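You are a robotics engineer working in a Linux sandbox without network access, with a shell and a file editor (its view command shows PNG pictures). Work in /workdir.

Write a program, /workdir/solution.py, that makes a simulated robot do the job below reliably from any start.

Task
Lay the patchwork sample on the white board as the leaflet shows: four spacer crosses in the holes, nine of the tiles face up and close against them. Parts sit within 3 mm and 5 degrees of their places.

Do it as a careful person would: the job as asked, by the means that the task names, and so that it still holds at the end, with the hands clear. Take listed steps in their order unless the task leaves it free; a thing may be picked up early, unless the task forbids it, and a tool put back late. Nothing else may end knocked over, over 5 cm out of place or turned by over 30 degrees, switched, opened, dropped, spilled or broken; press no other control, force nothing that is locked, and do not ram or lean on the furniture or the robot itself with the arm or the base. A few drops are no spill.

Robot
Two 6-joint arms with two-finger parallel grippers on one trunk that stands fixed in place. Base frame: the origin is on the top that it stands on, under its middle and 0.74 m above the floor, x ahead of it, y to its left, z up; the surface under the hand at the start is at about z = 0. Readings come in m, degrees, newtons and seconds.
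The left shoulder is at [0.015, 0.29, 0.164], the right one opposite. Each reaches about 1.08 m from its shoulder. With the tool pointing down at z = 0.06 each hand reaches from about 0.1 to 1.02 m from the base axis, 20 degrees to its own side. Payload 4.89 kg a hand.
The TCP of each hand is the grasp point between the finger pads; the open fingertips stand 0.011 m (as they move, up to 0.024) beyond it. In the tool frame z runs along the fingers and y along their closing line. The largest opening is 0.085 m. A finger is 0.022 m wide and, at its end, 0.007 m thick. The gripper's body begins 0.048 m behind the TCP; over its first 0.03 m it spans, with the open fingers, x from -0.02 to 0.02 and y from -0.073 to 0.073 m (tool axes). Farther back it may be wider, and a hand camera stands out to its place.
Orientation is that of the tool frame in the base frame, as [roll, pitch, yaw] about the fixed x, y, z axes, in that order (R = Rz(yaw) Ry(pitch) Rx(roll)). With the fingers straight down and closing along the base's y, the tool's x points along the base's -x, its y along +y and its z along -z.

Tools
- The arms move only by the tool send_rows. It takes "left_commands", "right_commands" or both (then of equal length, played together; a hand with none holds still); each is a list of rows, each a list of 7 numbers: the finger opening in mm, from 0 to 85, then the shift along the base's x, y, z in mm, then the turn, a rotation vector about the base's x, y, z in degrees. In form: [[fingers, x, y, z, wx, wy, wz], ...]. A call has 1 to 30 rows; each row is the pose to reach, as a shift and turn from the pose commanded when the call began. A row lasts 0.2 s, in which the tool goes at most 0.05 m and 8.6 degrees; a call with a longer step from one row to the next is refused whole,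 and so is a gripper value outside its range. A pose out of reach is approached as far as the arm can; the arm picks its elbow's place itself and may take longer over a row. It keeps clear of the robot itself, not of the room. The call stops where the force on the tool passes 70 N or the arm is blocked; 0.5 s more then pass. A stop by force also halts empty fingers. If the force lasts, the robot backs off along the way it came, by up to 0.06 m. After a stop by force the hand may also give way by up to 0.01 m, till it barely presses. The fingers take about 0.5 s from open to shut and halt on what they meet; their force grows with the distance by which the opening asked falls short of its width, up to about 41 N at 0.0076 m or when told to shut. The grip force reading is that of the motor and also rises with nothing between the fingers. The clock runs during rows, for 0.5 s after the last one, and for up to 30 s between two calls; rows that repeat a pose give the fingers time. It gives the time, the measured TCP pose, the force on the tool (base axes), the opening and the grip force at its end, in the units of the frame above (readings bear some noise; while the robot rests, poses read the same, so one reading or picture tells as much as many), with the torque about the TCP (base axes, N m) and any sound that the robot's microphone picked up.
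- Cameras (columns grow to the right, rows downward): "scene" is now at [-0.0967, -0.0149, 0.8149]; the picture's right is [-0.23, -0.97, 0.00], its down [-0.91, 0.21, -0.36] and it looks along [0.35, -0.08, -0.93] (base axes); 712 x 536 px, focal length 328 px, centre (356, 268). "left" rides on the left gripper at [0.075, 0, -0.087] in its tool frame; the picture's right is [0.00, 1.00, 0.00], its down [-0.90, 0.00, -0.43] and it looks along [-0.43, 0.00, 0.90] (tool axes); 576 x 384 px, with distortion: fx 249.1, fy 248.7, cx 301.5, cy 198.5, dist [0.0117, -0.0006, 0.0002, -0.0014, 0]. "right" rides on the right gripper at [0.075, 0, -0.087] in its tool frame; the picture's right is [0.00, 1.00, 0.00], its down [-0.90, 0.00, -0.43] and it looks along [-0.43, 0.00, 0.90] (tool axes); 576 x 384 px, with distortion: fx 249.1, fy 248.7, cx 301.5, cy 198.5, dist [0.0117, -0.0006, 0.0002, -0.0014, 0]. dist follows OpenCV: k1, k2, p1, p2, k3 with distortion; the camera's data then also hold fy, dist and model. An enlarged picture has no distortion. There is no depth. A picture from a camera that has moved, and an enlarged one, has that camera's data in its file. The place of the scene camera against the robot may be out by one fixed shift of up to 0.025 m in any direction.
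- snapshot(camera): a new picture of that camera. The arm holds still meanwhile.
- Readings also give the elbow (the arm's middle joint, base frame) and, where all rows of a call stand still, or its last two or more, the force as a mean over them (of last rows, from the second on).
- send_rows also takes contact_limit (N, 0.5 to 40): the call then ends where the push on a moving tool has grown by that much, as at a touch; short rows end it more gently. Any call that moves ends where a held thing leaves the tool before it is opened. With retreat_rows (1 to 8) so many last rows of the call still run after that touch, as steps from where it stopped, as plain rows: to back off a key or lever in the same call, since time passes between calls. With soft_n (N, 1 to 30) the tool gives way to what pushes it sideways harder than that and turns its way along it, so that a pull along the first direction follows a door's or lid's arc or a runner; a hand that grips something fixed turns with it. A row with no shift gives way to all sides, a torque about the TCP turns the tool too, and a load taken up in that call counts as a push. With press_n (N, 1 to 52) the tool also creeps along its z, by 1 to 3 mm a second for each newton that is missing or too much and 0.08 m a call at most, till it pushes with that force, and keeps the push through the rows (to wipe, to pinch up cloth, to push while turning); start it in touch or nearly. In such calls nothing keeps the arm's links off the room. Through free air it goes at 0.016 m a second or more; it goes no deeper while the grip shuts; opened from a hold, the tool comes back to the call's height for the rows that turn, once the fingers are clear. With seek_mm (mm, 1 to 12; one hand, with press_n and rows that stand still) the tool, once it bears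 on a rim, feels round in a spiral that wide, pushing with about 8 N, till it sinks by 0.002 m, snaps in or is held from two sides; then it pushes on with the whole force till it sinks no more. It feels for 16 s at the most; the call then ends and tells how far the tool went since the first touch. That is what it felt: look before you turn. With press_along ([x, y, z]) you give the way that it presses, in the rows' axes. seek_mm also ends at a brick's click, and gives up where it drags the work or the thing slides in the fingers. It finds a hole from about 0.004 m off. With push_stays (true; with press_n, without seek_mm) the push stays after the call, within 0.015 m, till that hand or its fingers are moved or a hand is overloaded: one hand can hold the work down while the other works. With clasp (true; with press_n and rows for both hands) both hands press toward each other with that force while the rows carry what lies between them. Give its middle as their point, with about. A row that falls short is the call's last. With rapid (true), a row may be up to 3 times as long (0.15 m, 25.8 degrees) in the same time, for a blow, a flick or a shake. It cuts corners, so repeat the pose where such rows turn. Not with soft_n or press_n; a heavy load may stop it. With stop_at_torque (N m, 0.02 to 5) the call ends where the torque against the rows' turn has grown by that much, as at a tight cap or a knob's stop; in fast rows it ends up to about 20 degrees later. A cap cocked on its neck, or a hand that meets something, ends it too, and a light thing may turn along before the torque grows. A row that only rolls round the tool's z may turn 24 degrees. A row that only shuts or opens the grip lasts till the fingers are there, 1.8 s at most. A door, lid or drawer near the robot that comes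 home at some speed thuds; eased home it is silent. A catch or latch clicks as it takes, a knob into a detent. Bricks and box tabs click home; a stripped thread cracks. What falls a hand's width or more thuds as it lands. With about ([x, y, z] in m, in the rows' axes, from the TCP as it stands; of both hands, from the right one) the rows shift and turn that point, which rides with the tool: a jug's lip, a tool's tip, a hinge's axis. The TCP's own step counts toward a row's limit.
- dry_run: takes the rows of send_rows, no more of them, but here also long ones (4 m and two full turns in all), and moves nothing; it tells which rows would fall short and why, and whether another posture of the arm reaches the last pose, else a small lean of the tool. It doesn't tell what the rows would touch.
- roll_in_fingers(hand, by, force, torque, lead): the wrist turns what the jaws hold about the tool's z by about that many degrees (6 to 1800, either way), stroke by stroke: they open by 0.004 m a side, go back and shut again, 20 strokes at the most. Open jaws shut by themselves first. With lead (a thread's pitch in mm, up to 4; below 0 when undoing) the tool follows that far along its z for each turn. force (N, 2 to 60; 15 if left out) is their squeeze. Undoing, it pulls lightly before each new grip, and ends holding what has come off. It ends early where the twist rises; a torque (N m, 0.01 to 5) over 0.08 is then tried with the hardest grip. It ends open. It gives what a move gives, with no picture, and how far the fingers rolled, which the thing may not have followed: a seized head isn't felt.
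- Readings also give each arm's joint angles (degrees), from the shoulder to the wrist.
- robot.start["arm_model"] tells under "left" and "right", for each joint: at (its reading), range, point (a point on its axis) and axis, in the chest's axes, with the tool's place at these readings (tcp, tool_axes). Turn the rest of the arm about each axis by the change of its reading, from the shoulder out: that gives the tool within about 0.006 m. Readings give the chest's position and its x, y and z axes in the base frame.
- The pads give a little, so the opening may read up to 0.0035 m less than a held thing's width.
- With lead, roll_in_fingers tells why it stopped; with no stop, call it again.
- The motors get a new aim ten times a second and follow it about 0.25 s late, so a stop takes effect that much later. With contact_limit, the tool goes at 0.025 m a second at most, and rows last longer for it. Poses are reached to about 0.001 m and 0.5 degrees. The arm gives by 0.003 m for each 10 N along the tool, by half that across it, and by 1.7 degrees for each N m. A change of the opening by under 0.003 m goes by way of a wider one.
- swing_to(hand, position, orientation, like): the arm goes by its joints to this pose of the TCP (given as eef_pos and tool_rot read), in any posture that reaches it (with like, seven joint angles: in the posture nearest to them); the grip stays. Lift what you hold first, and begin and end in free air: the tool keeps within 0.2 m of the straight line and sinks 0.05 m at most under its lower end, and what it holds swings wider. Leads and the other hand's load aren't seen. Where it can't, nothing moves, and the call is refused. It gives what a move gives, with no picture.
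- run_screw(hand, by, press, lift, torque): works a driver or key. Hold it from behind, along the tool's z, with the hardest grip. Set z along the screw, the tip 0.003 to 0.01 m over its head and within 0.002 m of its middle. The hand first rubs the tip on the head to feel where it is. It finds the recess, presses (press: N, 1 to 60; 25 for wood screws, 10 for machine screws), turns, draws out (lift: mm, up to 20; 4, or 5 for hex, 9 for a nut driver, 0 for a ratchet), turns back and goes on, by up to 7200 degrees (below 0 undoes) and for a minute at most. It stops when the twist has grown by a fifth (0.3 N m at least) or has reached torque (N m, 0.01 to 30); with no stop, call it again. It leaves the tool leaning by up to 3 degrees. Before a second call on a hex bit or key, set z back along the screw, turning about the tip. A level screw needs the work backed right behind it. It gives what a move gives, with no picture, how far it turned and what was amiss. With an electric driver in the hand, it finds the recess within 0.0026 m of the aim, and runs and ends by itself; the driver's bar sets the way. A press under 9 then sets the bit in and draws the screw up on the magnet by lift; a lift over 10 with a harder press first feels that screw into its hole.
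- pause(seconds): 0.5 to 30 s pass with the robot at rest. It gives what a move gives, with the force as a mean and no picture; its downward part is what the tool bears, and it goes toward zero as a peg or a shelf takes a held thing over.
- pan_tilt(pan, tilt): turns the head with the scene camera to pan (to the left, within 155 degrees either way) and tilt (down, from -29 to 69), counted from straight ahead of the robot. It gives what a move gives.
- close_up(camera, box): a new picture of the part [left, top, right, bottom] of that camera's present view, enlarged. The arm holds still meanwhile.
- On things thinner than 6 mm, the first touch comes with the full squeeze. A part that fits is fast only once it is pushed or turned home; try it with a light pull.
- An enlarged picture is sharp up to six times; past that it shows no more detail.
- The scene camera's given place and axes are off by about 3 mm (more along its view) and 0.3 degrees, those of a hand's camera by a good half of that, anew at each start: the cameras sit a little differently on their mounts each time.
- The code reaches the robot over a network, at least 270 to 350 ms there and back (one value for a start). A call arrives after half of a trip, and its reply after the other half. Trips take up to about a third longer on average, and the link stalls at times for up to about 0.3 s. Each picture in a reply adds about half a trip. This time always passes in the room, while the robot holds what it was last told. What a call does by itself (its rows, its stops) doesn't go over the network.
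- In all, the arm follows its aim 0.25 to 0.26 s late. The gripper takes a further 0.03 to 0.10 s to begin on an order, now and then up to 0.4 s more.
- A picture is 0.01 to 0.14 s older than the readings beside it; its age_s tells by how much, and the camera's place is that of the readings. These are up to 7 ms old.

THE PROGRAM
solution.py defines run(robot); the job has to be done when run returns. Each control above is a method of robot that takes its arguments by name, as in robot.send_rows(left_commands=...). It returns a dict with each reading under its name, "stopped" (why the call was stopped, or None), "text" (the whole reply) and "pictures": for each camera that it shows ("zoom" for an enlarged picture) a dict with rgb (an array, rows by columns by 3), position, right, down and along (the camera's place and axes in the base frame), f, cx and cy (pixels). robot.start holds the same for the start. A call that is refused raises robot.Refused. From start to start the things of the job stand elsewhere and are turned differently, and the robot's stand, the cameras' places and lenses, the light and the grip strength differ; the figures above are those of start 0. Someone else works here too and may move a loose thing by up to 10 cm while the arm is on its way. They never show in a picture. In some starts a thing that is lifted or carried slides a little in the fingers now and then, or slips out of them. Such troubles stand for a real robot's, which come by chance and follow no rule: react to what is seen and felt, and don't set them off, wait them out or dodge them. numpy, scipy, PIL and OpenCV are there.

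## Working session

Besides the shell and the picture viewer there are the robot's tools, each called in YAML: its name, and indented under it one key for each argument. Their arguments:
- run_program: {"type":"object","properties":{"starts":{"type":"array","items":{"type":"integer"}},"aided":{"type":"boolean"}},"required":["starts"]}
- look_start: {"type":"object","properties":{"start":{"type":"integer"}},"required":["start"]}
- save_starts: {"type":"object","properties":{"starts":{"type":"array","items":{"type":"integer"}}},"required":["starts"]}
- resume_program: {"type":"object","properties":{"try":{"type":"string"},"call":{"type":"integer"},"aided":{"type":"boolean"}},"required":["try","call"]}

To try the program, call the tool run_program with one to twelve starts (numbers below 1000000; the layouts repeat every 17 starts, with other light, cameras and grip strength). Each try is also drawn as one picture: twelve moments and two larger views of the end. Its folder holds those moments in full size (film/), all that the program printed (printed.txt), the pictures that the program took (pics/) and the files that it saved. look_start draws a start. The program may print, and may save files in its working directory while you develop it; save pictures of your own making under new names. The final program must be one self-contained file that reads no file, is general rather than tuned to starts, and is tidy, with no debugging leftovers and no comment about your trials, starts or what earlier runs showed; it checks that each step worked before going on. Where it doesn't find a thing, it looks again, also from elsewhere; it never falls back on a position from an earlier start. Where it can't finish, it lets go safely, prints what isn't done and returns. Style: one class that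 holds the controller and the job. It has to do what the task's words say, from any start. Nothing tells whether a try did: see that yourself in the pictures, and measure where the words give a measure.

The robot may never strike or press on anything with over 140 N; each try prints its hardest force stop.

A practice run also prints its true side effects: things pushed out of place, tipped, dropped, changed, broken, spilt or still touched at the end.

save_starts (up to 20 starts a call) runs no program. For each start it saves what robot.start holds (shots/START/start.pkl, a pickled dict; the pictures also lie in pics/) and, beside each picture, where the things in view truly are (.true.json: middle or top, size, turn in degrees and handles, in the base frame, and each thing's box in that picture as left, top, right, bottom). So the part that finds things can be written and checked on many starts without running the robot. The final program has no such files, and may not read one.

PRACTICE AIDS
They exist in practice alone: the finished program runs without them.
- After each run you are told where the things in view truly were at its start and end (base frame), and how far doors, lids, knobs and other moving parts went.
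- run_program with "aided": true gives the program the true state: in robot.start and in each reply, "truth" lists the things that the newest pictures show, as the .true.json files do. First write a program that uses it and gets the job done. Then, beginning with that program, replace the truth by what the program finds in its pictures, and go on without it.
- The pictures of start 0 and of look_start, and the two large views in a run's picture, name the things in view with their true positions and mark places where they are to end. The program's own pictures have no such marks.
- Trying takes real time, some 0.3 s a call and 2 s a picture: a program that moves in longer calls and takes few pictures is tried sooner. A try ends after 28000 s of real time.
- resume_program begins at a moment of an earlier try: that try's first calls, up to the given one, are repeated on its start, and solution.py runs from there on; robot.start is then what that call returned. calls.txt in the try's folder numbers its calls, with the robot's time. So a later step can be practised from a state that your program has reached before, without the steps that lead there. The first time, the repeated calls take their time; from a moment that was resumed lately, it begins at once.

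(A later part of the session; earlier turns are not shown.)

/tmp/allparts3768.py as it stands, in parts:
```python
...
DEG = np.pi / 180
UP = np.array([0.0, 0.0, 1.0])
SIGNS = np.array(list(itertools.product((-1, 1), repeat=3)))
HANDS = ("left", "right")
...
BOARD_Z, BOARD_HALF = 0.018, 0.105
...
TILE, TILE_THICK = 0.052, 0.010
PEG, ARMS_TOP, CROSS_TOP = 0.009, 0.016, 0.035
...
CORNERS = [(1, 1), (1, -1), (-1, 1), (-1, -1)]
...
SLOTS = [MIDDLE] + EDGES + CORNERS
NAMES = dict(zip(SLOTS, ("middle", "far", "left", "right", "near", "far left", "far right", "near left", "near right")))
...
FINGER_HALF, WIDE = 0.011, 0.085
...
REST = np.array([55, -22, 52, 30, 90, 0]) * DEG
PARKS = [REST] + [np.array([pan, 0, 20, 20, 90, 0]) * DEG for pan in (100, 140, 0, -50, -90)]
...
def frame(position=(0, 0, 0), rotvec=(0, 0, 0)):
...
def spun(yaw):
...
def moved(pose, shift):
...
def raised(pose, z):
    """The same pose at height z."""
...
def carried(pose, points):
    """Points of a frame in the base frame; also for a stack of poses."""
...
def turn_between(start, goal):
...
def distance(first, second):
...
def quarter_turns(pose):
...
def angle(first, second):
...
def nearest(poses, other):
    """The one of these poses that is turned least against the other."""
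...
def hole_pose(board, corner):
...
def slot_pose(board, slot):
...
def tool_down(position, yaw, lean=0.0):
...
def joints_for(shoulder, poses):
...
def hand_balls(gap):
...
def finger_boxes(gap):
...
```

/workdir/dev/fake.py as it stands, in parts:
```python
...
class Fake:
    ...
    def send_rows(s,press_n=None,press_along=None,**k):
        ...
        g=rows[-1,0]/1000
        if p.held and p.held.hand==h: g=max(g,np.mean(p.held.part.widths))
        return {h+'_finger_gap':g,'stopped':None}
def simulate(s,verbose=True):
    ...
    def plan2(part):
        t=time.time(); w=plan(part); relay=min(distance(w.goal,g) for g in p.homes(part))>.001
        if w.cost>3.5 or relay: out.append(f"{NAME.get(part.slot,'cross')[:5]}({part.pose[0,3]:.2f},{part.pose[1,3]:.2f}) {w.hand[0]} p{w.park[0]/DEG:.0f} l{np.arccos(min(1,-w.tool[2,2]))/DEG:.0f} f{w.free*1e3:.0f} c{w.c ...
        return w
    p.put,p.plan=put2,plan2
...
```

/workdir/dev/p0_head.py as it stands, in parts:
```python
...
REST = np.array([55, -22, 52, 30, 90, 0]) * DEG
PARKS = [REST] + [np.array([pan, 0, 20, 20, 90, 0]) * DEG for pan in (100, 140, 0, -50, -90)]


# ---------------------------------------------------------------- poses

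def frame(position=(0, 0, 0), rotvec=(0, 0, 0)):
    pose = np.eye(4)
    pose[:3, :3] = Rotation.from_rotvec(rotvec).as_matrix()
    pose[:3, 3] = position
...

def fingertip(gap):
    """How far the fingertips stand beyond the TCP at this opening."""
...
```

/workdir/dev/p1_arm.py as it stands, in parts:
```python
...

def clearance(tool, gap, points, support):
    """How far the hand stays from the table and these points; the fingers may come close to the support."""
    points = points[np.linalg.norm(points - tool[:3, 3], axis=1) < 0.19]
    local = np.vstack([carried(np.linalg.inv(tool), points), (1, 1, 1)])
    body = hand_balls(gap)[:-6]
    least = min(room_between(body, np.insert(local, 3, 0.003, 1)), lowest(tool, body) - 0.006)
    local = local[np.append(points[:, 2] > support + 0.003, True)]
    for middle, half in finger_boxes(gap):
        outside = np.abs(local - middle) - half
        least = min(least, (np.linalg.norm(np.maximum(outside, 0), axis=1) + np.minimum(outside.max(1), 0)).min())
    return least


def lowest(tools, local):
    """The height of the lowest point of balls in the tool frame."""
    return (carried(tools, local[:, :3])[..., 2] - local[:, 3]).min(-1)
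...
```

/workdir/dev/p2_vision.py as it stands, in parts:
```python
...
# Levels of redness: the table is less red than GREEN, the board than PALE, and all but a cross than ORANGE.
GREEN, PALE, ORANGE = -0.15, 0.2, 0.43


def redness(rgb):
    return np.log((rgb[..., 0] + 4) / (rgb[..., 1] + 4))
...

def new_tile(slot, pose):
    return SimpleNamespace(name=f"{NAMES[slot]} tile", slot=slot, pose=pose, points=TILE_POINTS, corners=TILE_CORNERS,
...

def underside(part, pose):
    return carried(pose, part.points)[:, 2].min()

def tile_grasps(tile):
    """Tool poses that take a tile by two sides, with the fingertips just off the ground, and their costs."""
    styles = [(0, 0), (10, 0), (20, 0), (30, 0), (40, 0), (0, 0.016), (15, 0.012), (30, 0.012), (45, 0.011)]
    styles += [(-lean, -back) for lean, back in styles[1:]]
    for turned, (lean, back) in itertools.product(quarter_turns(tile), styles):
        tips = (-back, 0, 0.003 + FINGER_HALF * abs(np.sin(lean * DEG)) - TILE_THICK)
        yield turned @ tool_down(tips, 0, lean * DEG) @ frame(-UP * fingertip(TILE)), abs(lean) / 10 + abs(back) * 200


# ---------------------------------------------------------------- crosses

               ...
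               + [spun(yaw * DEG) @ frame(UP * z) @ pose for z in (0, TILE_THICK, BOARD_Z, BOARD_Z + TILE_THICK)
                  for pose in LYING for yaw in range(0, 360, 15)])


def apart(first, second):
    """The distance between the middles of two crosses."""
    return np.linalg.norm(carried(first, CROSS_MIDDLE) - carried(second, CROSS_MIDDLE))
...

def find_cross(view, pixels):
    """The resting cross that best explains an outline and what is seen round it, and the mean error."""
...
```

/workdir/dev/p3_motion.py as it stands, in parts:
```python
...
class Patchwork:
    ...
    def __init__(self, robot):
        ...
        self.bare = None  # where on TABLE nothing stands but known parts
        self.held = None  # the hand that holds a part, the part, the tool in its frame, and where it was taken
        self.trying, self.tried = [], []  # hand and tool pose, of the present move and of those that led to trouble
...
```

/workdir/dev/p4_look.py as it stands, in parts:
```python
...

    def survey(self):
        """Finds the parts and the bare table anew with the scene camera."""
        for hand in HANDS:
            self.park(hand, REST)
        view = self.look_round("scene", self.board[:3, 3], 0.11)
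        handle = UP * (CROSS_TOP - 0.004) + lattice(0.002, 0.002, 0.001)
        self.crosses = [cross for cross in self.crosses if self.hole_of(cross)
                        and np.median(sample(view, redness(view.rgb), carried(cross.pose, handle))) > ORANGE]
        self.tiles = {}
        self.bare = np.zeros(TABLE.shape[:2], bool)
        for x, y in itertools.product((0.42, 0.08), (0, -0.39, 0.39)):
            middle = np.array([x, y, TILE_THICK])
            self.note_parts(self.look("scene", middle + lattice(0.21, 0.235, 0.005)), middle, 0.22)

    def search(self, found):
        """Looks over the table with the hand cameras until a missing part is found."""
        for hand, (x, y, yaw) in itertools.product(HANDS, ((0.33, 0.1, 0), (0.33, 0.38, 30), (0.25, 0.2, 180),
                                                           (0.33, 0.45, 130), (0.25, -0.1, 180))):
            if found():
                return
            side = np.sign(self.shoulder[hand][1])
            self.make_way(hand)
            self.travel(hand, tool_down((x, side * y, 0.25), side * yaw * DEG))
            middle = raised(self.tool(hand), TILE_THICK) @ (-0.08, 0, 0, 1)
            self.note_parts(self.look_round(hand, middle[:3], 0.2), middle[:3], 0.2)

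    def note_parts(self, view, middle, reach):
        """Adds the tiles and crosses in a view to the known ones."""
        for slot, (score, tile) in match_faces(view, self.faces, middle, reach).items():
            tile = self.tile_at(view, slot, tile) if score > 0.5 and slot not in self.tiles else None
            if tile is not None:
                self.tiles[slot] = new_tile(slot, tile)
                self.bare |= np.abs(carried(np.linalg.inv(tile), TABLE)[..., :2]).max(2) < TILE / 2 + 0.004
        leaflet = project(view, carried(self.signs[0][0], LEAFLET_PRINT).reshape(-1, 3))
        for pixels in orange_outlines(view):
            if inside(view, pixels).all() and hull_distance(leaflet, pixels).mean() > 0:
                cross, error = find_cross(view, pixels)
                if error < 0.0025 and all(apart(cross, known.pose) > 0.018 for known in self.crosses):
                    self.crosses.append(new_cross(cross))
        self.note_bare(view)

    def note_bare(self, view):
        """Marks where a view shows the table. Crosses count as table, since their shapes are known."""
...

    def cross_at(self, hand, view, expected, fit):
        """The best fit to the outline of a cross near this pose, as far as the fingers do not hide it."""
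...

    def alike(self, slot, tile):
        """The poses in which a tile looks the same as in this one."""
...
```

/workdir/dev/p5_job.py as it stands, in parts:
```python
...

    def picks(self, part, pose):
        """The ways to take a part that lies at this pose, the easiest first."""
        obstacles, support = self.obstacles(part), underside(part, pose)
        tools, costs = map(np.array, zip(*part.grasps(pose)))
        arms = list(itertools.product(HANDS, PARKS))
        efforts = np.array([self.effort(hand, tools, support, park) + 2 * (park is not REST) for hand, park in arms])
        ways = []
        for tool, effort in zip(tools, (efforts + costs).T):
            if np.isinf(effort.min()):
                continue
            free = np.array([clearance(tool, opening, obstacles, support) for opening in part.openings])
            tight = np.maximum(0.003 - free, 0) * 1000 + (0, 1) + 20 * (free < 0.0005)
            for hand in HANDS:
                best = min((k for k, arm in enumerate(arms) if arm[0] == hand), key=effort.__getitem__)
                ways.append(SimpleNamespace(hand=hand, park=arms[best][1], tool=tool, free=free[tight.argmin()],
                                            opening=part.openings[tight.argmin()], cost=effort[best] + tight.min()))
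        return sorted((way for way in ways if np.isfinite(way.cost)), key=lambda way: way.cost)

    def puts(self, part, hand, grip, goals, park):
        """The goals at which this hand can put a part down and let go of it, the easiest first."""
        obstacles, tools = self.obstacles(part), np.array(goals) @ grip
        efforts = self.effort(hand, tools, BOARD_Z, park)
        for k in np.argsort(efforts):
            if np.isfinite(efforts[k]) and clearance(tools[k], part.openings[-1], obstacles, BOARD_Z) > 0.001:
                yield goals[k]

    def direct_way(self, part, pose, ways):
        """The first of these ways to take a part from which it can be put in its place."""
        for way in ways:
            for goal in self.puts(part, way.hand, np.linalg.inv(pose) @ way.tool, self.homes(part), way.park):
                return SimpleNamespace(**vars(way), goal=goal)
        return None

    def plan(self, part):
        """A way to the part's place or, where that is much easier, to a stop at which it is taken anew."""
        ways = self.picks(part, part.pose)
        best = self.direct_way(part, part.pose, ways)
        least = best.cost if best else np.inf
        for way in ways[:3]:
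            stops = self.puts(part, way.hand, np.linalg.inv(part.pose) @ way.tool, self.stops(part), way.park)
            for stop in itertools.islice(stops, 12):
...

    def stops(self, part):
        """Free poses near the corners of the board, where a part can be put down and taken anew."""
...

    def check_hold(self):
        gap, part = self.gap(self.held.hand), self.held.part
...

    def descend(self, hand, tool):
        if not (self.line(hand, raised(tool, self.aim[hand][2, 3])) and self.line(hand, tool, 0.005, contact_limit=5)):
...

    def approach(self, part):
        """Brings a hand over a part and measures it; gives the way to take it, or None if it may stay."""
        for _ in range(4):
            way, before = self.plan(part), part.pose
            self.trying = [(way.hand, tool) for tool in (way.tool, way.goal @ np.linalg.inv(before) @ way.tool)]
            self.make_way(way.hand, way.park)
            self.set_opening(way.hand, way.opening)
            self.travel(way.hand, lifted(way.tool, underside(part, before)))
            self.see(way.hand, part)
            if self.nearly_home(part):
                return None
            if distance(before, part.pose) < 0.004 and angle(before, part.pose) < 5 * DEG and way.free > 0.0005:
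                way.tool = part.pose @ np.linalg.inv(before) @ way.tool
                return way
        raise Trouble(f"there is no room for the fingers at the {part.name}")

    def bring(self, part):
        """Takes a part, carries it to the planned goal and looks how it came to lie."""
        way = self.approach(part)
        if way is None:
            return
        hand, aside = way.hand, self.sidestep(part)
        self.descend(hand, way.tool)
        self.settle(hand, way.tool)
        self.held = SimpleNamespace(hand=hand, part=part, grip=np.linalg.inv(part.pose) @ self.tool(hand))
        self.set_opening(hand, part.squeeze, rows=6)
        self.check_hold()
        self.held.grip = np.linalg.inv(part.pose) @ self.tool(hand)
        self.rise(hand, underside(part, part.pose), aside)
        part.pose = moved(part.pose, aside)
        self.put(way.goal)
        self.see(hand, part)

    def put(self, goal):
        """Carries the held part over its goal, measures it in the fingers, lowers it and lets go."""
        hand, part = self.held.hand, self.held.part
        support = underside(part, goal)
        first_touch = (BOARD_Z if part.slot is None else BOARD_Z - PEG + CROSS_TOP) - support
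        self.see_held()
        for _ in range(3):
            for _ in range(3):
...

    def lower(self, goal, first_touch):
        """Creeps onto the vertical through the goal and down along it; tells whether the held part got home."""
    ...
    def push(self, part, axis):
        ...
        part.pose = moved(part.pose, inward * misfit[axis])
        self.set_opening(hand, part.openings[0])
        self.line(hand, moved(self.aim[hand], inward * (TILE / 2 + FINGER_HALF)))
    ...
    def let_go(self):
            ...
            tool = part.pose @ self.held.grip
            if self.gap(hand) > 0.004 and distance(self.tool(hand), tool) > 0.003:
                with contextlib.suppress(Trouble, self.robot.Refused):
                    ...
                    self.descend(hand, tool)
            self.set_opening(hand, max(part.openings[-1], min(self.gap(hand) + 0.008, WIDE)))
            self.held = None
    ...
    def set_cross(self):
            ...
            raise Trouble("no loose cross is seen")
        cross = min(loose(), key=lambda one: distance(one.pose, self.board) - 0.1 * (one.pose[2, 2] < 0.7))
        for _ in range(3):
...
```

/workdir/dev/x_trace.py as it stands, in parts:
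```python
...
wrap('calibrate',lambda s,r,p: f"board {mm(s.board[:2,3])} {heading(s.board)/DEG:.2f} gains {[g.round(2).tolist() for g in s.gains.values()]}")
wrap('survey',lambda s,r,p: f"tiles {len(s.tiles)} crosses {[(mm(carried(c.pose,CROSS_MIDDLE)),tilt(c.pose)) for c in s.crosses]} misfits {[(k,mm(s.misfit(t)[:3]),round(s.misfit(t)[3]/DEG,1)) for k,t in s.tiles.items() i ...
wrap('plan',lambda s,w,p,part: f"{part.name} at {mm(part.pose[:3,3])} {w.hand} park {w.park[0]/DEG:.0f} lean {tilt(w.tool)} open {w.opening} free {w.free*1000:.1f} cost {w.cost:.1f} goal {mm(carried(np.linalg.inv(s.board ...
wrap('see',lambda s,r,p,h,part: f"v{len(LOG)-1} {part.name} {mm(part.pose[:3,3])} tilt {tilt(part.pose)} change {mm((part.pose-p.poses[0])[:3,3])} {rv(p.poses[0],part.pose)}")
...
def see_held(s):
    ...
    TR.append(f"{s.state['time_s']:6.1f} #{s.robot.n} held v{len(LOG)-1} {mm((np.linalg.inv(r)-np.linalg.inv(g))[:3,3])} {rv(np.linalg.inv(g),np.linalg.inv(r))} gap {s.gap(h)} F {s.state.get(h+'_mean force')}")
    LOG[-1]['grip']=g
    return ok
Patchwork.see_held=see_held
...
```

View /workdir/view/a.png

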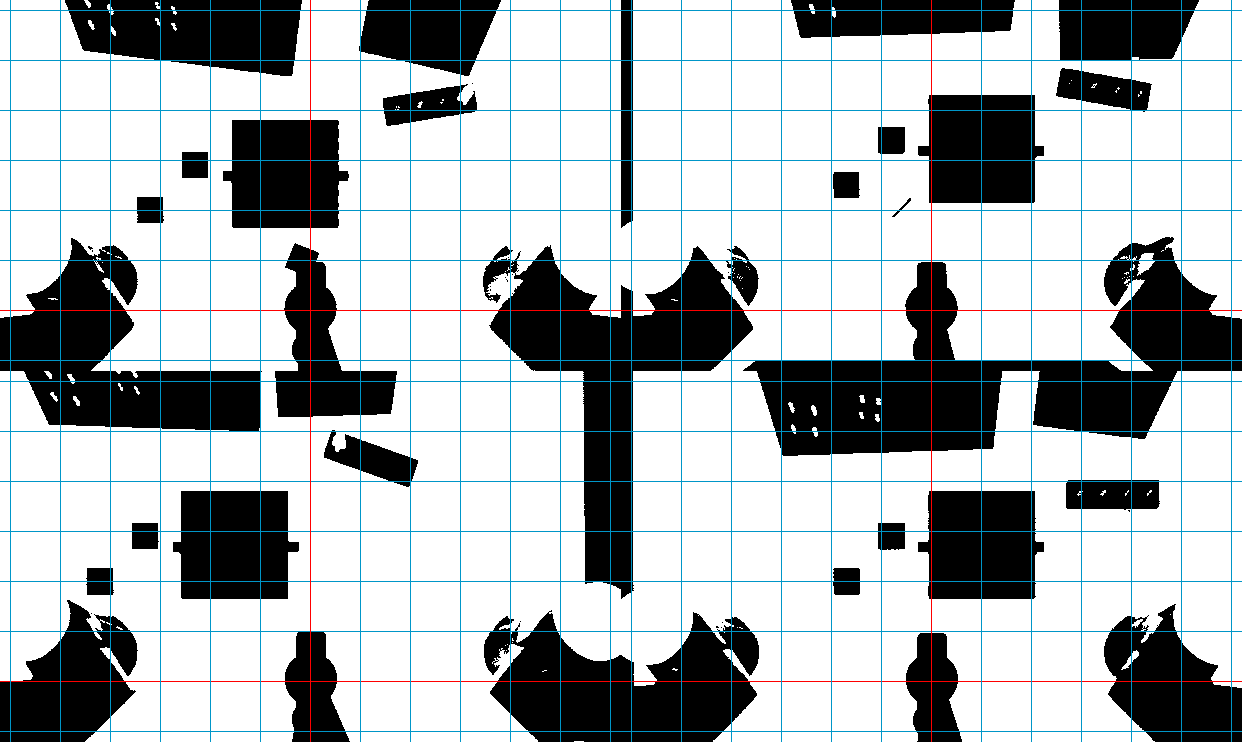

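```bash
cd /workdir/dev; mkdir -p bak014; cp p[0-9]*.py bak014/; cat > /tmp/e.py <<'E'
from ed import *
# ---- head
sub(H,'''PARKS = [REST] + [np.array([pan, 0, 20, 20, 90, 0]) * DEG for pan in (100, 140, 0, -50, -90)]
''','''PARKS = [REST] + [np.array([pan, 0, 20, 20, 90, 0]) * DEG for pan in (100, 140, 0, -50, -90)]
# From where the left hand looks for a missing part: x, y, yaw and lean in degrees.
LOOKOUTS = [(0.28, 0.02, 180, 25), (0.33, 0.0, 0, 0), (0.33, 0.3, 20, 10), (0.33, 0.48, 150, 25),
            (0.25, 0.22, 215, 25), (0.28, -0.2, 200, 25)]

# A tool pose, the width between the fingers, a cost, and whether the hold is good enough to set the part by.
Grasp = collections.namedtuple("Grasp", "tool width cost exact")
''')
sub(H,'''def fingertip(gap):''','''def pinch(axes, tips, yaw, lean, width):
    """The tool pose that puts the middle of the fingertips at a point, at this opening."""
    return axes @ tool_down(tips, yaw, lean) @ frame(-UP * fingertip(width))


def fingertip(gap):''')
# ---- arm
between(A,'def clearance(','def lowest(','''def clearance(tool, gap, points, support):
    """How far the hand stays from the table and these points; the fingers may come close to the support."""
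    points = points[np.linalg.norm(points - tool[:3, 3], axis=1) < 0.19]
    local = np.vstack([carried(np.linalg.inv(tool), points), (1, 1, 1)])
    body = hand_balls(gap)[:-6]
    rooms = [room_between(body, np.insert(local, 3, 0.003, 1)), lowest(tool, body) - 0.006]
    local = local[np.append(points[:, 2] > support + 0.003, True)]
    for middle, half in finger_boxes(gap):
        outside = np.abs(local - middle) - half
        rooms += [(np.linalg.norm(np.maximum(outside, 0), axis=1) + np.minimum(outside.max(1), 0)).min(),
                  3 * (carried(tool, middle + SIGNS * half)[:, 2].min() - support)]
    return min(rooms)


''')
# ---- vision
between(V,'def new_tile(','def underside(','''def likeliest(view, face, poses):
    """The one of these poses at which the picture is most like a face."""
    coarse = np.s_[8:-8:6, 8:-8:6]
    grey = smoothed(view, view.rgb.mean(2), poses[0, :3, 3], 3 * FACE_STEP)
    patches = np.nan_to_num(sample(view, grey, carried(poses, FACE[coarse].reshape(-1, 3))))
    wanted = cv2.GaussianBlur(face, (0, 0), 3)[coarse].ravel()
    return poses[np.argmax(patches @ (wanted - wanted.mean()) / (patches.std(1) + 1))]


def new_tile(slot, pose):
    return SimpleNamespace(name=f"{NAMES[slot]} tile", slot=slot, pose=pose, points=TILE_POINTS,
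                           corners=TILE_CORNERS, grasps=tile_grasps, slacks=(0.012, 0.006))


''')
between(V,'def tile_grasps(','# ---------------------------------------------------------------- crosses','''def tile_grasps(tile):
    """The holds on two sides of a tile, with the fingertips just off the ground."""
    styles = [(0, 0), (10, 0), (20, 0), (30, 0), (40, 0), (0, 0.016), (15, 0.012), (30, 0.012), (45, 0.011)]
    styles += [(-lean, -back) for lean, back in styles[1:]]
    for turned, (lean, back) in itertools.product(quarter_turns(tile), styles):
        tips = (-back, 0, 0.003 + FINGER_HALF * abs(np.sin(lean * DEG)) - TILE_THICK)
        yield Grasp(pinch(turned, tips, 0, lean * DEG, TILE), TILE, abs(lean) / 10 + abs(back) * 200, True)


''')
sub(V,'''                  for pose in LYING for yaw in range(0, 360, 15)])
''','''                  for pose in LYING for yaw in range(0, 360, 15)])
# A cross may also lean against something.
CROSS_LEANS = [spun(yaw * DEG) @ frame(UP * z) @ lying(tilt * DEG, roll * DEG) for z in (0, BOARD_Z)
               for tilt in (25, 50, 75, 100, 125) for roll in (0, 22, 45, 68) for yaw in range(0, 360, 15)]
''')
between(V,'def find_cross(',None,'''def find_cross(view, pixels, rests=CROSS_RESTS, freedom=(0.01, 0.01, 0, 0, 0, 0.5)):
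    """The resting cross that best explains an outline and what is seen round it, and the mean error."""
    middle = (pixels.min(0) + pixels.max(0)) / 2
    columns, rows = np.clip(middle + (pixels - middle) * 1.3, 0, np.array(view.rgb.shape[1::-1]) - 1).astype(int).T
    table = np.mean(redness(view.rgb[rows, columns]) < GREEN)

    def cost(cross, error):
        return error + 0.0003 * abs(table - (carried(cross, CROSS_POINTS)[:, 2].min() < 0.004))

    guesses = []
    for cross in rests:
        centre = carried(cross, CROSS_MIDDLE)
        cross = moved(cross, level_hit(view, middle, centre[2]) - centre)
        corners = project(view, carried(cross, CROSS_CORNERS)).reshape(-1, 2)
        ends = level_hit(view, [middle, (corners.min(0) + corners.max(0)) / 2], centre[2])
        cross = moved(cross, ends[0] - ends[1])
        guesses.append((cross, np.abs(outline_errors(view, pixels, cross)).mean()))
    fits = [fit_cross(view, pixels, cross, np.eye(4), freedom)
            for cross, _ in sorted(guesses, key=lambda guess: cost(*guess))[:14]]
    return min(fits, key=lambda fit: cost(*fit))


def new_cross(pose):
    return SimpleNamespace(name="cross", slot=None, pose=pose, points=CROSS_POINTS,
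                           corners=CROSS_CORNERS[:, ::7].reshape(-1, 3), grasps=cross_grasps,
                           slacks=(0.020, 0.012, 0.006))


def cross_grasps(cross):
    """The holds on a cross: by its handle or, only to take it to a free place, by its arms or its ends."""
    if cross[2, 2] > 0.3:
        for turned, lean, above in itertools.product(quarter_turns(cross), np.arange(-45, 46, 15), (0.002, 0.006)):
            tips = UP * (ARMS_TOP + above + FINGER_HALF * abs(np.sin(lean * DEG)))
            yield Grasp(pinch(turned, tips, np.pi / 4, lean * DEG, 0.012), 0.012, abs(lean) / 10, True)
    if cross[2, 2] > 0.95:
        return
    corners = carried(cross, CROSS_CORNERS)
    along = frame((*cross[:2, 3], corners[..., 2].min())) @ spun(np.arctan2(cross[1, 2], cross[0, 2]))
    if abs(cross[2, 2]) < 0.3:
        for yaw, lean in np.array([(0, 54), (0, 42), (0, 30), (0, 15), (0, 0), (180, 0)]) * DEG:
            tips = (0.0191 + FINGER_HALF * np.cos(lean), 0, 0.0015 + FINGER_HALF * np.sin(lean))
            yield Grasp(pinch(along, tips, yaw, -lean, 0.012), 0.012, 2 - 2 * lean, True)
    for quarter, turned in enumerate(quarter_turns(along)):
        local = carried(np.linalg.inv(turned), corners)
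        arms, across, width = local[1:3].mean((0, 1)), local[..., 1], np.ptp(local[..., 1])
        for lean, aside in itertools.product(np.arange(-30, 31, 15) * DEG, (0, -0.005, 0.005)):
            high = 0.0015 + FINGER_HALF * abs(np.sin(lean))
            tips = (arms[0] + aside + (arms[2] - high) * np.tan(lean), across.min() + width / 2, high)
            cost = 1 + 2 * (quarter % 2) + 6 * abs(lean) + 200 * abs(aside)
            yield Grasp(pinch(turned, tips, 0, lean, width), width, cost, False)
''')
# ---- motion
sub(M,"self.held = None  # the hand that holds a part, the part, the tool in its frame, and where it was taken",
      "self.held = None  # the hand that holds a part, the part, the grasp, and the tool's pose in the part's frame")
# ---- look
between(K,'    def survey(self):','    def note_bare(','''    def survey(self):
        """Finds the parts and the bare table anew with the scene camera."""
        laid = {slot: tile for slot, tile in self.tiles.items() if self.in_place(slot)}
        seated = [cross for cross in self.crosses if self.hole_of(cross)]
        for hand in HANDS:
            self.park(hand, REST)
        view = self.look_round("scene", self.board[:3, 3], 0.11)
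        handle = UP * (CROSS_TOP - 0.004) + lattice(0.002, 0.002, 0.001)
        self.crosses = [cross for cross in seated
                        if np.median(sample(view, redness(view.rgb), carried(cross.pose, handle))) > ORANGE]
        self.tiles = {}
        self.bare = np.zeros(TABLE.shape[:2], bool)
        for x, y in itertools.product((0.42, 0.08), (0, -0.39, 0.39)):
            middle = np.array([x, y, TILE_THICK])
            self.note_parts(self.look("scene", middle + lattice(0.21, 0.235, 0.005)), middle, 0.22)
        # A tile that lies on top of the work hides it, so what was in place is taken to be so still.
        if any(slot not in self.tiles or self.tiles[slot].pose[2, 3] > 0.032 for slot in SLOTS if slot not in laid):
            self.tiles.update(laid)
            self.crosses += [cross for cross in seated if self.hole_of(cross) in self.empty_holes()]

    def search(self, found):
        """Looks over the table with the hand cameras until a missing part is found."""
        for hand, (x, y, yaw, lean) in itertools.product(HANDS, LOOKOUTS):
            if found():
                return
            side = np.sign(self.shoulder[hand][1])
            tool = tool_down((x, side * y, 0.25), side * yaw * DEG, lean * DEG)
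            if self.room(hand, joints_for(self.shoulder[hand], tool[None]), REST) > 0:
                self.make_way(hand)
                self.travel(hand, tool)
                middle = raised(tool, TILE_THICK)[:3, 3] + spun(side * yaw * DEG)[:3, 0] * 0.005 * lean
                self.note_parts(self.look_round(hand, middle, 0.22), middle, 0.22)

    def note_parts(self, view, middle, reach):
        """Adds the tiles and crosses in a view to the known ones."""
        missing = {slot: face for slot, face in self.faces.items() if slot not in self.tiles}
        for slot, (score, tile) in match_faces(view, missing, middle, reach).items():
            tile = self.tile_at(view, slot, tile) if score > 0.4 else None
            if tile is not None:
                self.tiles[slot] = new_tile(slot, tile)
                self.bare |= np.abs(carried(np.linalg.inv(tile), TABLE)[..., :2]).max(2) < TILE / 2 + 0.004
        leaflet = project(view, carried(self.signs[0][0], LEAFLET_PRINT).reshape(-1, 3))
        for pixels in orange_outlines(view):
            if inside(view, pixels).all() and hull_distance(leaflet, pixels).mean() > 0:
                pixels = self.off_crosses(view, pixels)
                cross, error = find_cross(view, pixels) if len(pixels) > 50 else (None, np.inf)
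                if error < 0.0025 and all(apart(cross, known.pose) > 0.012 for known in self.crosses):
                    self.crosses.append(new_cross(cross))
        self.note_bare(view)

    def off_crosses(self, view, pixels, but=None):
        """Those pixels of an outline that do not belong to a known cross."""
        for cross in self.crosses:
            if cross is not but:
                corners = project(view, carried(cross.pose, CROSS_POINTS))
                pixels = pixels[hull_distance(corners, pixels) * pixel_size(view, cross.pose[:3, 3]) > 0.003]
        return pixels

''')
between(K,'    def cross_at(','    def alike(','''    def cross_at(self, hand, view, part, expected, fit):
        """The best fit to the outline of a cross near this pose, as far as nothing hides it."""
        middle, fits = carried(expected, CROSS_MIDDLE), []
        for pixels in orange_outlines(view, PALE) + orange_outlines(view):
            pixels = self.off_crosses(view, pixels[inside(view, pixels)], part)
            for centre, half in finger_boxes(self.gap(hand)):
                finger = project(view, carried(self.tool(hand), centre + SIGNS * (half + 0.0008)))
                pixels = pixels[hull_distance(finger, pixels) > 0]
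            if len(pixels) > 30:
                if np.linalg.norm(pixels.mean(0) - project(view, middle)) * pixel_size(view, middle) < 0.02:
                    fits.append(fit(pixels))
        return min(fits, key=lambda found: found[1], default=(None, np.inf))

    def see(self, hand, part):
        """Measures a resting part with the hand's camera, near the place where it was last seen."""
        def fit(pixels):
            level = find_cross(view, pixels)
            if level[1] < 0.0004:
                return level
            leaning = find_cross(view, pixels, CROSS_LEANS, (0.01, 0.01, 0.002, 0.3, 0.3, 0.3))
            return leaning if leaning[1] < 0.6 * level[1] else level

        if part.slot is None:
            view = self.look(hand, carried(part.pose, CROSS_MIDDLE) + SIGNS * 0.026)
            cross, error = self.cross_at(hand, view, part, part.pose, fit)
            poses = quarter_turns(cross) if error < 0.003 else []
        else:
            view = self.look_round(hand, part.pose[:3, 3], 0.055)
            guess = match_faces(view, {part.slot: self.faces[part.slot]}, part.pose[:3, 3], 0.02)[part.slot][1]
            tile = self.tile_at(view, part.slot, guess)
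            poses = [] if tile is None else self.alike(part.slot, tile)
        if not poses:
            raise Trouble(f"the {part.name} is not where it was")
        part.pose = nearest(poses, part.pose)
        self.note_bare(view)

    def see_held(self):
        """Measures anew how the held part sits in the fingers; tells whether it sits as it did."""
        def fit(pixels):
            freedom = (0.002, 0.001, 0.002, 0.01, 0.15, 0.03)
            found = fit_cross(view, pixels, expected, tool, freedom)
            if found[1] < 0.0003:
                return found
            guess = min(slid, key=lambda cross: np.abs(outline_errors(view, pixels, cross)).mean())
            return min(found, fit_cross(view, pixels, guess, tool, freedom), key=lambda one: one[1])

        self.check_hold()
        if not self.held.grasp.exact:
            return True
        hand, part = self.held.hand, self.held.part
        tool = self.tool(hand)
        expected, pads = tool @ np.linalg.inv(self.held.grip), tool @ frame(UP * 0.017)
        slid = pads @ SLIDES @ np.linalg.inv(pads) @ expected
        if part.slot is None:
            view = self.look(hand, carried(expected, CROSS_MIDDLE) + SIGNS * 0.018)
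            pose, error = self.cross_at(hand, view, part, expected, fit)
            good = error < 0.0006
        else:
            view = self.look(hand, carried(expected, SIGNS * (0.036, 0.036, 0.008)))
            face = self.faces[part.slot]
            pose, score = max((fit_face(view, face, guess) for guess in (expected, likeliest(view, face, slid))),
                              key=lambda one: one[1])
            good = score > 0.7
        if not good:
            raise Trouble(f"the {part.name} does not sit in the fingers as expected")
        self.held.grip = np.linalg.inv(pose) @ self.tool(hand)
        return distance(pose, expected) < 0.0015 and angle(pose, expected) < 3 * DEG

''')
sub(V,'''def redness(rgb):''','''# How a held part may have slid between the pads, in the tool's axes.
SLIDES = np.array([frame((x / 1000, 0, z / 1000), (0, turn * DEG, 0))
                   for x in range(-10, 11, 2) for z in range(-4, 11, 2) for turn in range(-24, 25, 6)])


def redness(rgb):''')
sub(V,'''GREEN, PALE, ORANGE = -0.15, 0.2, 0.43


''','''GREEN, PALE, ORANGE = -0.15, 0.2, 0.43
''')
# ---- job
between(J,'    def picks(','    def stops(','''    def picks(self, part, pose):
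        """The ways to take a part that lies at this pose, the easiest first."""
        obstacles, support = self.obstacles(part), underside(part, pose)
        grasps = list(part.grasps(pose))
        tools = np.array([grasp.tool for grasp in grasps])
        arms = list(itertools.product(HANDS, PARKS))
        efforts = np.array([self.effort(hand, tools, support, park) + 2 * (park is not REST) for hand, park in arms])
        ways = []
        for grasp, effort in zip(grasps, efforts.T):
            if np.isinf(effort.min()):
                continue
            openings = np.add(grasp.width, part.slacks)
            free = np.array([clearance(grasp.tool, opening, obstacles, support) for opening in openings])
            tight = np.maximum(0.003 - free, 0) * 1000 + np.arange(len(free)) + 20 * (free < 0.0005)
            cost = grasp.cost + tight.min() + 20 * grasp.tool[2, 1] ** 2
            for hand in HANDS:
                best = min((k for k, arm in enumerate(arms) if arm[0] == hand), key=effort.__getitem__)
                ways.append(SimpleNamespace(hand=hand, park=arms[best][1], grasp=grasp, free=free[tight.argmin()],
                                            opening=openings[tight.argmin()], cost=cost + effort[best]))
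        return sorted((way for way in ways if np.isfinite(way.cost)), key=lambda way: way.cost)

    def puts(self, part, pose, way, goals):
        """The goals at which a part, taken from this pose in this way, can be let go of, the easiest first."""
        obstacles, tools = self.obstacles(part), np.array(goals) @ np.linalg.inv(pose) @ way.grasp.tool
        efforts = self.effort(way.hand, tools, BOARD_Z, way.park)
        for k in np.argsort(efforts)[:np.isfinite(efforts).sum()]:
            if clearance(tools[k], way.grasp.width + part.slacks[1], obstacles, BOARD_Z) > 0.001:
                yield goals[k]

    def direct_way(self, part, pose, ways):
        """The first of these ways to take a part from which it can be put in its place."""
        for way in ways:
            for goal in self.puts(part, pose, way, self.homes(part)) if way.grasp.exact else []:
                return SimpleNamespace(**vars(way), goal=goal)
        return None

    def plan(self, part):
        """A way to the part's place or, where that is much easier, to a stop at which it is taken anew."""
        ways = self.picks(part, part.pose)
        best = self.direct_way(part, part.pose, ways) or SimpleNamespace(cost=np.inf)
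        for way in ways[:3]:
            for stop in itertools.islice(self.puts(part, part.pose, way, self.stops(part)), 12):
                if best.cost < way.cost + 10:
                    break
                onward = self.direct_way(part, stop, self.picks(part, stop))
                if onward and way.cost + onward.cost + 6 < best.cost:
                    best = SimpleNamespace(**vars(way), goal=stop)
                    best.cost += onward.cost + 6
        return best

    def homes(self, part):
        """The poses to which a part is brought. A corner tile stays out by a finger's thickness."""
        if part.slot is None:
            return [pose for corner in self.empty_holes()
                    for pose in quarter_turns(moved(hole_pose(self.board, corner), -UP * PEG))]
        outs = [(0.016, 0.001), (0.001, 0.016)] if part.slot in CORNERS else [(0.0003, 0.0003)]
        return [pose for out in outs for pose in
                self.alike(part.slot, slot_pose(self.board, part.slot) @ frame((*np.multiply(out, part.slot), 0)))]

''')
between(J,'    def check_hold(','    def descend(','''    def holds(self):
        return abs(self.gap(self.held.hand) - self.held.grasp.width) < 0.006

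    def check_hold(self):
        if not self.holds():
            raise Trouble(f"the fingers are {self.gap(self.held.hand) * 1000:.0f} mm apart "
                          f"and do not hold the {self.held.part.name}")

''')
between(J,'    def approach(','    def lower(','''    def approach(self, part):
        """Brings a hand over a part and measures it; gives the way to take it, or None if it may stay."""
        for _ in range(4):
            way, before = self.plan(part), part.pose
            if np.isinf(way.cost):
                raise Trouble(f"no hand gets at the {part.name}")
            way.grip = np.linalg.inv(before) @ way.grasp.tool
            self.trying = [(way.hand, pose @ way.grip) for pose in (before, way.goal)]
            self.make_way(way.hand, way.park)
            self.set_opening(way.hand, max(way.opening, 0.032))
            self.travel(way.hand, lifted(way.grasp.tool, underside(part, before)))
            self.see(way.hand, part)
            if self.nearly_home(part):
                return None
            if (way.free > 0.0005 and distance(before, part.pose) < np.clip(way.free, 0.001, 0.004)
                    and angle(before, part.pose) < 5 * DEG):
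                return way
        raise Trouble(f"there is no room for the fingers at the {part.name}")

    def bring(self, part):
        """Takes a part, carries it to the planned goal and looks how it came to lie."""
        way = self.approach(part)
        if way is None:
            return
        hand, aside = way.hand, self.sidestep(part)
        self.set_opening(hand, way.opening)
        self.descend(hand, part.pose @ way.grip)
        self.settle(hand, part.pose @ way.grip)
        self.held = SimpleNamespace(hand=hand, part=part, grasp=way.grasp, grip=way.grip)
        self.set_opening(hand, max(way.grasp.width - 0.012, 0), rows=6)
        self.held.grip = np.linalg.inv(part.pose) @ self.tool(hand)
        self.check_hold()
        self.rise(hand, underside(part, part.pose), aside)
        part.pose = moved(part.pose, aside)
        self.put(way.goal)
        self.see(hand, part)

    def put(self, goal):
        """Carries the held part over its goal, measures it in the fingers, lowers it and lets go."""
        hand, part = self.held.hand, self.held.part
        support, opening = underside(part, goal), self.held.grasp.width + part.slacks[1]
        first_touch = (BOARD_Z if part.slot is None else BOARD_Z - PEG + CROSS_TOP) - support
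        self.see_held()
        for _ in range(3):
            for _ in range(3):
                self.travel(hand, lifted(goal @ self.held.grip, support), 0.025)
                if self.see_held():
                    break
            if clearance(goal @ self.held.grip, opening, self.obstacles(part), BOARD_Z - 0.001) < 0:
                raise Trouble(f"the {part.name} has slid too far in the fingers")
            start = moved(goal, UP * (first_touch + 0.012)) @ self.held.grip
            self.descend(hand, start)
            self.settle(hand, start, 0.0015, 0.35 * DEG)
            if self.lower(goal, first_touch):
                self.set_opening(hand, opening)
                self.held, part.pose = None, goal
                return self.rise(hand, support)
            self.line(hand, raised(self.aim[hand], lifted(goal @ self.held.grip, support)[2, 3]), 0.01)
        raise Trouble(f"the {part.name} does not go down into its place")

''')
sub(J,"self.set_opening(hand, part.openings[0])","self.set_opening(hand, TILE + part.slacks[0])")
sub(J,"if self.gap(hand) > 0.004 and distance(self.tool(hand), tool) > 0.003:","if self.holds() and distance(self.tool(hand), tool) > 0.003:")
sub(J,"self.set_opening(hand, max(part.openings[-1], min(self.gap(hand) + 0.008, WIDE)))","self.set_opening(hand, min(max(self.gap(hand), self.held.grasp.width) + part.slacks[1], WIDE))")
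sub(J,"cross = min(loose(), key=lambda one: distance(one.pose, self.board) - 0.1 * (one.pose[2, 2] < 0.7))","cross = min(loose(), key=lambda one: self.plan(one).cost - 12 * (one.pose[2, 2] < 0.7))")
sub(T,'''wrap('plan',lambda s,w,p,part: f"''','''wrap('plan',lambda s,w,p,part: 'NONE' if np.isinf(w.cost) else f"''')
sub(T,"lean {tilt(w.tool)} open {w.opening} free","lean {tilt(w.grasp.tool)} w {w.grasp.width*1000:.0f} open {w.opening*1000:.0f} free")
sub(T,"if s.misfit(t)[:3].max()<.02]","if abs(s.misfit(t)[:3]).max()<.03]")
sub(T,"    LOG[-1]['grip']=g\n","    if s.held.grasp.exact: LOG[-1]['grip']=g\n")
f='/workdir/dev/fake.py'
sub(f,"g=max(g,np.mean(p.held.part.widths))","g=max(g,p.held.grasp.width)")
sub(f,"t=time.time(); w=plan(part); relay","t=time.time(); w=plan(part)\n        if np.isinf(w.cost): return w\n        relay")
sub(f,"-w.tool[2,2]","-w.grasp.tool[2,2]")
E
python3 /tmp/e.py 2>&1 || PYTHONPATH=. python3 /tmp/e.py; cd ..; (OMP_NUM_THREADS=1 python3 dev/fake.py 8 9 16 & OMP_NUM_THREADS=1 python3 dev/fake.py 12 15 3; wait)
```

```text
Traceback (most recent call last):
  File "/tmp/e.py", line 1, in <module>
    from ed import *
ModuleNotFoundError: No module named 'ed'
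12 [ 0.32 -0.  ] 378 807 ['cross(0.39,-0.19) r p55 l0 f10 c10 RELAY 5s', 'cross(0.39,-0.19) r p55 l0 f10 c10 RELAY 5s', 'star(0.18,0.34) r p55 l20 f17 c5 1s']
   tight right [ 0.4763 -0.4028  0.0255] -0.014
   tight right [ 0.4763 -0.4028  0.0255] -0.014
   tight right [ 0.4763 -0.4028  0.0255] -0.014
   tight right [ 0.4763 -0.4028  0.0255] -0.014
   tight right [ 0.4763 -0.4028  0.0255] -0.014
   tight right [ 0.4763 -0.4028  0.0255] -0.014
   tight right [ 0.4763 -0.4028  0.0255] -0.014
   tight right [ 0.4763 -0.4028  0.0255] -0.014
   tight right [ 0.4763 -0.4028  0.0255] -0.014
   tight left [ 0.1956 -0.3921  0.0257] -0.023935582296409713
   tight left [ 0.1956 -0.3921  0.0257] -0.023935582296409713
   tight left [ 0.1956 -0.3921  0.0257] -0.023935582296409713
   tight left [ 0.1956 -0.3921  0.0257] -0.023935582296409713
   tight left [ 0.1956 -0.3921  0.0257] -0.023935582296409713
   tight left [ 0.1956 -0.3921  0.0257] -0.023935582296409713
   tight left [ 0.1956 -0.3921  0.0257] -0.023935582296409713
   tight left [ 0.1956 -0.3921  0.0257] -0.023935582296409713
   tight left [ 0.1956 -0.3921  0.0257] -0.023935582296409713
   tight left [ 0.2033 -0.39    0.0338] -0.015956335376886815
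8 [ 0.32   -0.0999] 364 778 ['cross(0.46,-0.40) r p55 l0 f4 c14 RELAY 2s', 'cross(0.46,-0.40) r p55 l0 f1 c15 RELAY 2s', 'cross(0.46,-0.40) r p55 l0 f1 c15 RELAY 2s', 'cross(0.46,-0.40) r p55 l0 f1 c15 RELAY 9s', 'cross(0.46,-0.40) r p55 l0 f1 c15 RELAY 8s', 'wheel(0.18,-0.39) l p55 l15 f17 c9 1s']
15 [ 0.2699 -0.0999] 362 766 ['cross(0.43,-0.31) r p55 l0 f10 c10 RELAY 3s', 'cross(0.43,-0.31) r p55 l0 f10 c10 RELAY 3s', 'wheel(0.05,-0.29) r p55 l40 f15 c5 1s']
9 [0.3199 0.0499] 366 788 ['cross(0.40,-0.10) r p55 l30 f7 c11 RELAY 4s', 'cross(0.40,-0.10) r p55 l30 f7 c11 RELAY 5s']
3 [ 0.32   -0.0001] 346 745 ['cross(0.49,-0.23) r p55 l0 f13 c4 1s', 'cross(0.37,-0.26) l p55 l42 f7 c7 2s', 'cross(0.37,-0.26) l p55 l42 f7 c7 2s', 'cross(0.37,-0.26) l p55 l42 f7 c7 2s']
16 [ 0.3199 -0.0001] 346 738 ['cross(0.44,-0.39) r p55 l30 f7 c10 RELAY 3s', 'cross(0.44,-0.39) r p55 l30 f7 c10 RELAY 3s']
```

```bash
cd /workdir; cat > dev/mc.py <<'E'
from fake import *
import copy
from scipy.spatial import cKDTree
kind,seed,n=sys.argv[1],int(sys.argv[2]),int(sys.argv[3]); rng=np.random.default_rng(seed)
LAY=sorted({int(f.split('start')[-1].split('/')[0])%17 for f in glob.glob('/workdir/runs/*/first.pkl')})
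S={s:state(s) for s in LAY}; bad=0; k=0; costs=[]
while k<n:
    s=rng.choice(LAY); p=copy.copy(S[s]); p.tiles={a:new_tile(a,t.pose) for a,t in p.tiles.items()}; p.crosses=[new_cross(c.pose) for c in p.crosses]
    seats=[new_cross(moved(hole_pose(p.board,c),-UP*PEG)) for c in CORNERS]
    a=rng.uniform(0,7); d=np.array([np.cos(a),np.sin(a),0])
    if kind=='tile':
        i=rng.integers(9); slot=SLOTS[i]
        if slot not in p.tiles: continue
        p.crosses=seats
        for q in SLOTS[:i]: p.tiles[q]=new_tile(q,slot_pose(p.board,q))
        part=p.tiles[slot]; part.pose=moved(part.pose,d*rng.uniform(.06,.1))@spun(rng.uniform(-.3,.3))
    else:
        i=rng.integers(len(p.crosses)); part=p.crosses[i]; p.crosses=seats[:i]+p.crosses[i:]
        rest=spun(rng.uniform(0,7))@LYING[rng.random()<.3]
        if kind=='cross': part.pose=moved(rest,part.pose[:3,3]*(1,1,0)+d*rng.uniform(.06,.11))
        else:
            at=p.board[:3,3]*(1,1,0)+d*rng.uniform(0,.18); part.pose=moved(rest,at+UP*BOARD_Z*(np.abs(at-p.board[:3,3])[:2].max()<.1))
    ob=p.obstacles(part); pts=carried(part.pose,part.points); ob=ob[ob[:,2]>pts[:,2].min()+.003]
    if cKDTree(ob[:,:2]).query(pts[:,:2])[0].min()<.003: continue
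    if min(room_to_sign(np.insert(pts,3,0,1),*sg) for sg in p.signs)<.003 or abs(pts[:,1]).max()>.6 or pts[:,0].min()<-.11: continue
    k+=1; t=time.time(); w=p.plan(part); costs.append(w.cost)
    if np.isinf(w.cost) or w.free<.0005:
        bad+=1; print(s,part.name,pts.mean(0),'board',p.board[:2,3],'none' if np.isinf(w.cost) else f'free {w.free*1e3:.1f}',f'{time.time()-t:.0f}s',flush=True)
print(kind,'bad',bad,'of',n,np.percentile(costs,[50,75,90]))
E
export OMP_NUM_THREADS=1; (timeout 560 python3 dev/mc.py tile 0 200 > /tmp/o1 2>&1 & (timeout 280 python3 dev/mc.py cross 0 70; timeout 280 python3 dev/mc.py drop 0 50) > /tmp/o2 2>&1; wait); cat /tmp/o1 /tmp/o2
```

```text
tile bad 0 of 200 [1.9577 2.4353 4.5866]
cross bad 0 of 70 [10.0958 11.0979 12.502 ]
drop bad 0 of 50 [ 2.591  11.1941 12.4419]
```

```bash
cd /workdir; cat > /tmp/a.py <<'E'
import sys; sys.path.insert(0,'/workdir/dev')
from fake import *
def setup(s,v,run='014'):
    p=state(s); p.look=lambda *a:v
    h=v.camera
    if h in HANDS:
        p.state[h+'_eef_pos']=v.tool[:3,3]; p.state[h+'_tool_rot']=Rotation.from_matrix(v.tool[:3,:3]).as_euler('xyz',degrees=True); p.state[h+'_finger_gap']=v.gap
    return p,h
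V=load('runs/014_start1/log.pkl')['views']
for i in (55,56,57,58,44):
    p,h=setup(1,V[i]); c=new_cross(moved(LYING[0],(.198,.022,0) if i!=44 else (.249,-.39,0))); p.crosses=[c]; t=time.time(); p.see(h,c)
    print(i,carried(c.pose,CROSS_MIDDLE),c.pose[:3,2],underside(c,c.pose),round(time.time()-t,1))
def held(s,i,part,grip,w):
    v=V[i]; p,h=setup(s,v)
    part=part(p); grip=grip(p,part,v); p.held=SimpleNamespace(hand=h,part=part,grasp=Grasp(0,w,0,True),grip=grip); t=time.time()
    r=p.see_held(); d=np.linalg.inv(p.held.grip),np.linalg.inv(grip); print(s,i,r,(d[0]-d[1])[:3,3]*1e3,turn_between(d[1],d[0])/DEG,round(time.time()-t,1))
V=load('runs/014_start5/log.pkl')['views']
held(5,25,lambda p:min(p.crosses,key=lambda c:abs(c.pose[0,3]-.307)),lambda p,c,v:V[34].grip,.012)
V=load('runs/014_start14/log.pkl')['views']
held(14,41,lambda p:p.tiles[0,0],lambda p,c,v:np.linalg.inv(c.pose)@raised(v.tool,0.0253),.052)
V=load('runs/014_start2/log.pkl')['views']
p,h=setup(2,V[73]); print(len(p.tiles)); t=time.time(); m=np.array([.17,-.1,.01]); p.note_parts(V[73],m,.22); print(len(p.tiles),time.time()-t, p.tiles.get((1,-1)) and p.tiles[1,-1].pose)
E
OMP_NUM_THREADS=1 python3 /tmp/a.py
```

```text
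55 [0.1973 0.0217 0.0119] [ 0.7533 -0.3228  0.5731] -0.0008760661531761267 5.0
56 [0.197  0.0218 0.0113] [ 0.755  -0.3246  0.5697] -0.001491972176030594 4.3
57 [0.1974 0.0218 0.0119] [ 0.7529 -0.3239  0.5729] -0.0008750509734897893 4.6
58 [0.1967 0.0216 0.0111] [ 0.7547 -0.323   0.571 ] -0.0017312962589567747 5.5
44 [ 0.248  -0.39    0.0092] [ 0.8151 -0.5452 -0.1959] 6.938893903907228e-18 3.7Traceback (most recent call last):
  File "/tmp/a.py", line 18, in <module>
    held(5,25,lambda p:min(p.crosses,key=lambda c:abs(c.pose[0,3]-.307)),lambda p,c,v:V[34].grip,.012)
    ~~~~^^^^^^^^^^^^^^^^^^^^^^^^^^^^^^^^^^^^^^^^^^^^^^^^^^^^^^^^^^^^^^^^^^^^^^^^^^^^^^^^^^^^^^^^^^^^^^
  File "/tmp/a.py", line 16, in held
    r=p.see_held(); d=np.linalg.inv(p.held.grip),np.linalg.inv(grip); print(s,i,r,(d[0]-d[1])[:3,3]*1e3,turn_between(d[1],d[0])/DEG,round(time.time()-t,1))
  File "/tmp/allparts3835.py", line 1059, in see_held
    raise Trouble(f"the {part.name} does not sit in the fingers as expected")
lib.Trouble: the cross does not sit in the fingers as expected
```

```bash
cd /workdir; cat > /tmp/b.py <<'E'
exec(open('/tmp/a.py').read().split("V=load")[0])
def drawc(im,v,c,col):
    for cs in project(v,carried(c,CROSS_CORNERS)):
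        cv2.polylines(im,[cv2.convexHull(np.round(cs*16).astype(np.int32))],True,col,1,cv2.LINE_AA,4)
V=load('runs/014_start5/log.pkl')['views']; v=V[25]; p,h=setup(5,v); im=bgr(v)
for c in p.crosses: drawc(im,v,c.pose,(255,255,0)); print(carried(c.pose,CROSS_MIDDLE),c.pose[2,2])
drawc(im,v,v.tool@np.linalg.inv(V[34].grip),(255,255,255))
part=min(p.crosses,key=lambda c:abs(c.pose[0,3]-.307))
def fit(px):
    for q in px: cv2.circle(im,tuple(int(a) for a in q),2,(0,255,0),-1)
    return None,1
p.cross_at(h,v,part,v.tool@np.linalg.inv(V[34].grip),fit)
V2=[x for x in V if x.camera=='scene'][6]; im2=bgr(V2)
for c in p.crosses: drawc(im2,V2,c.pose,(255,255,0))
sheet([im,cv2.resize(im2[100:400,200:650],None,fx=2,fy=2)],'view/a.png',2)
E
OMP_NUM_THREADS=1 python3 /tmp/b.py
```

```text
[ 0.3073 -0.2122  0.0175] 1.0
[ 0.3867 -0.1899  0.0175] 1.0
[ 0.3539 -0.4652  0.0112] -0.25375794458480555
[ 0.4521 -0.4077  0.0112] -0.25375794458480555
```

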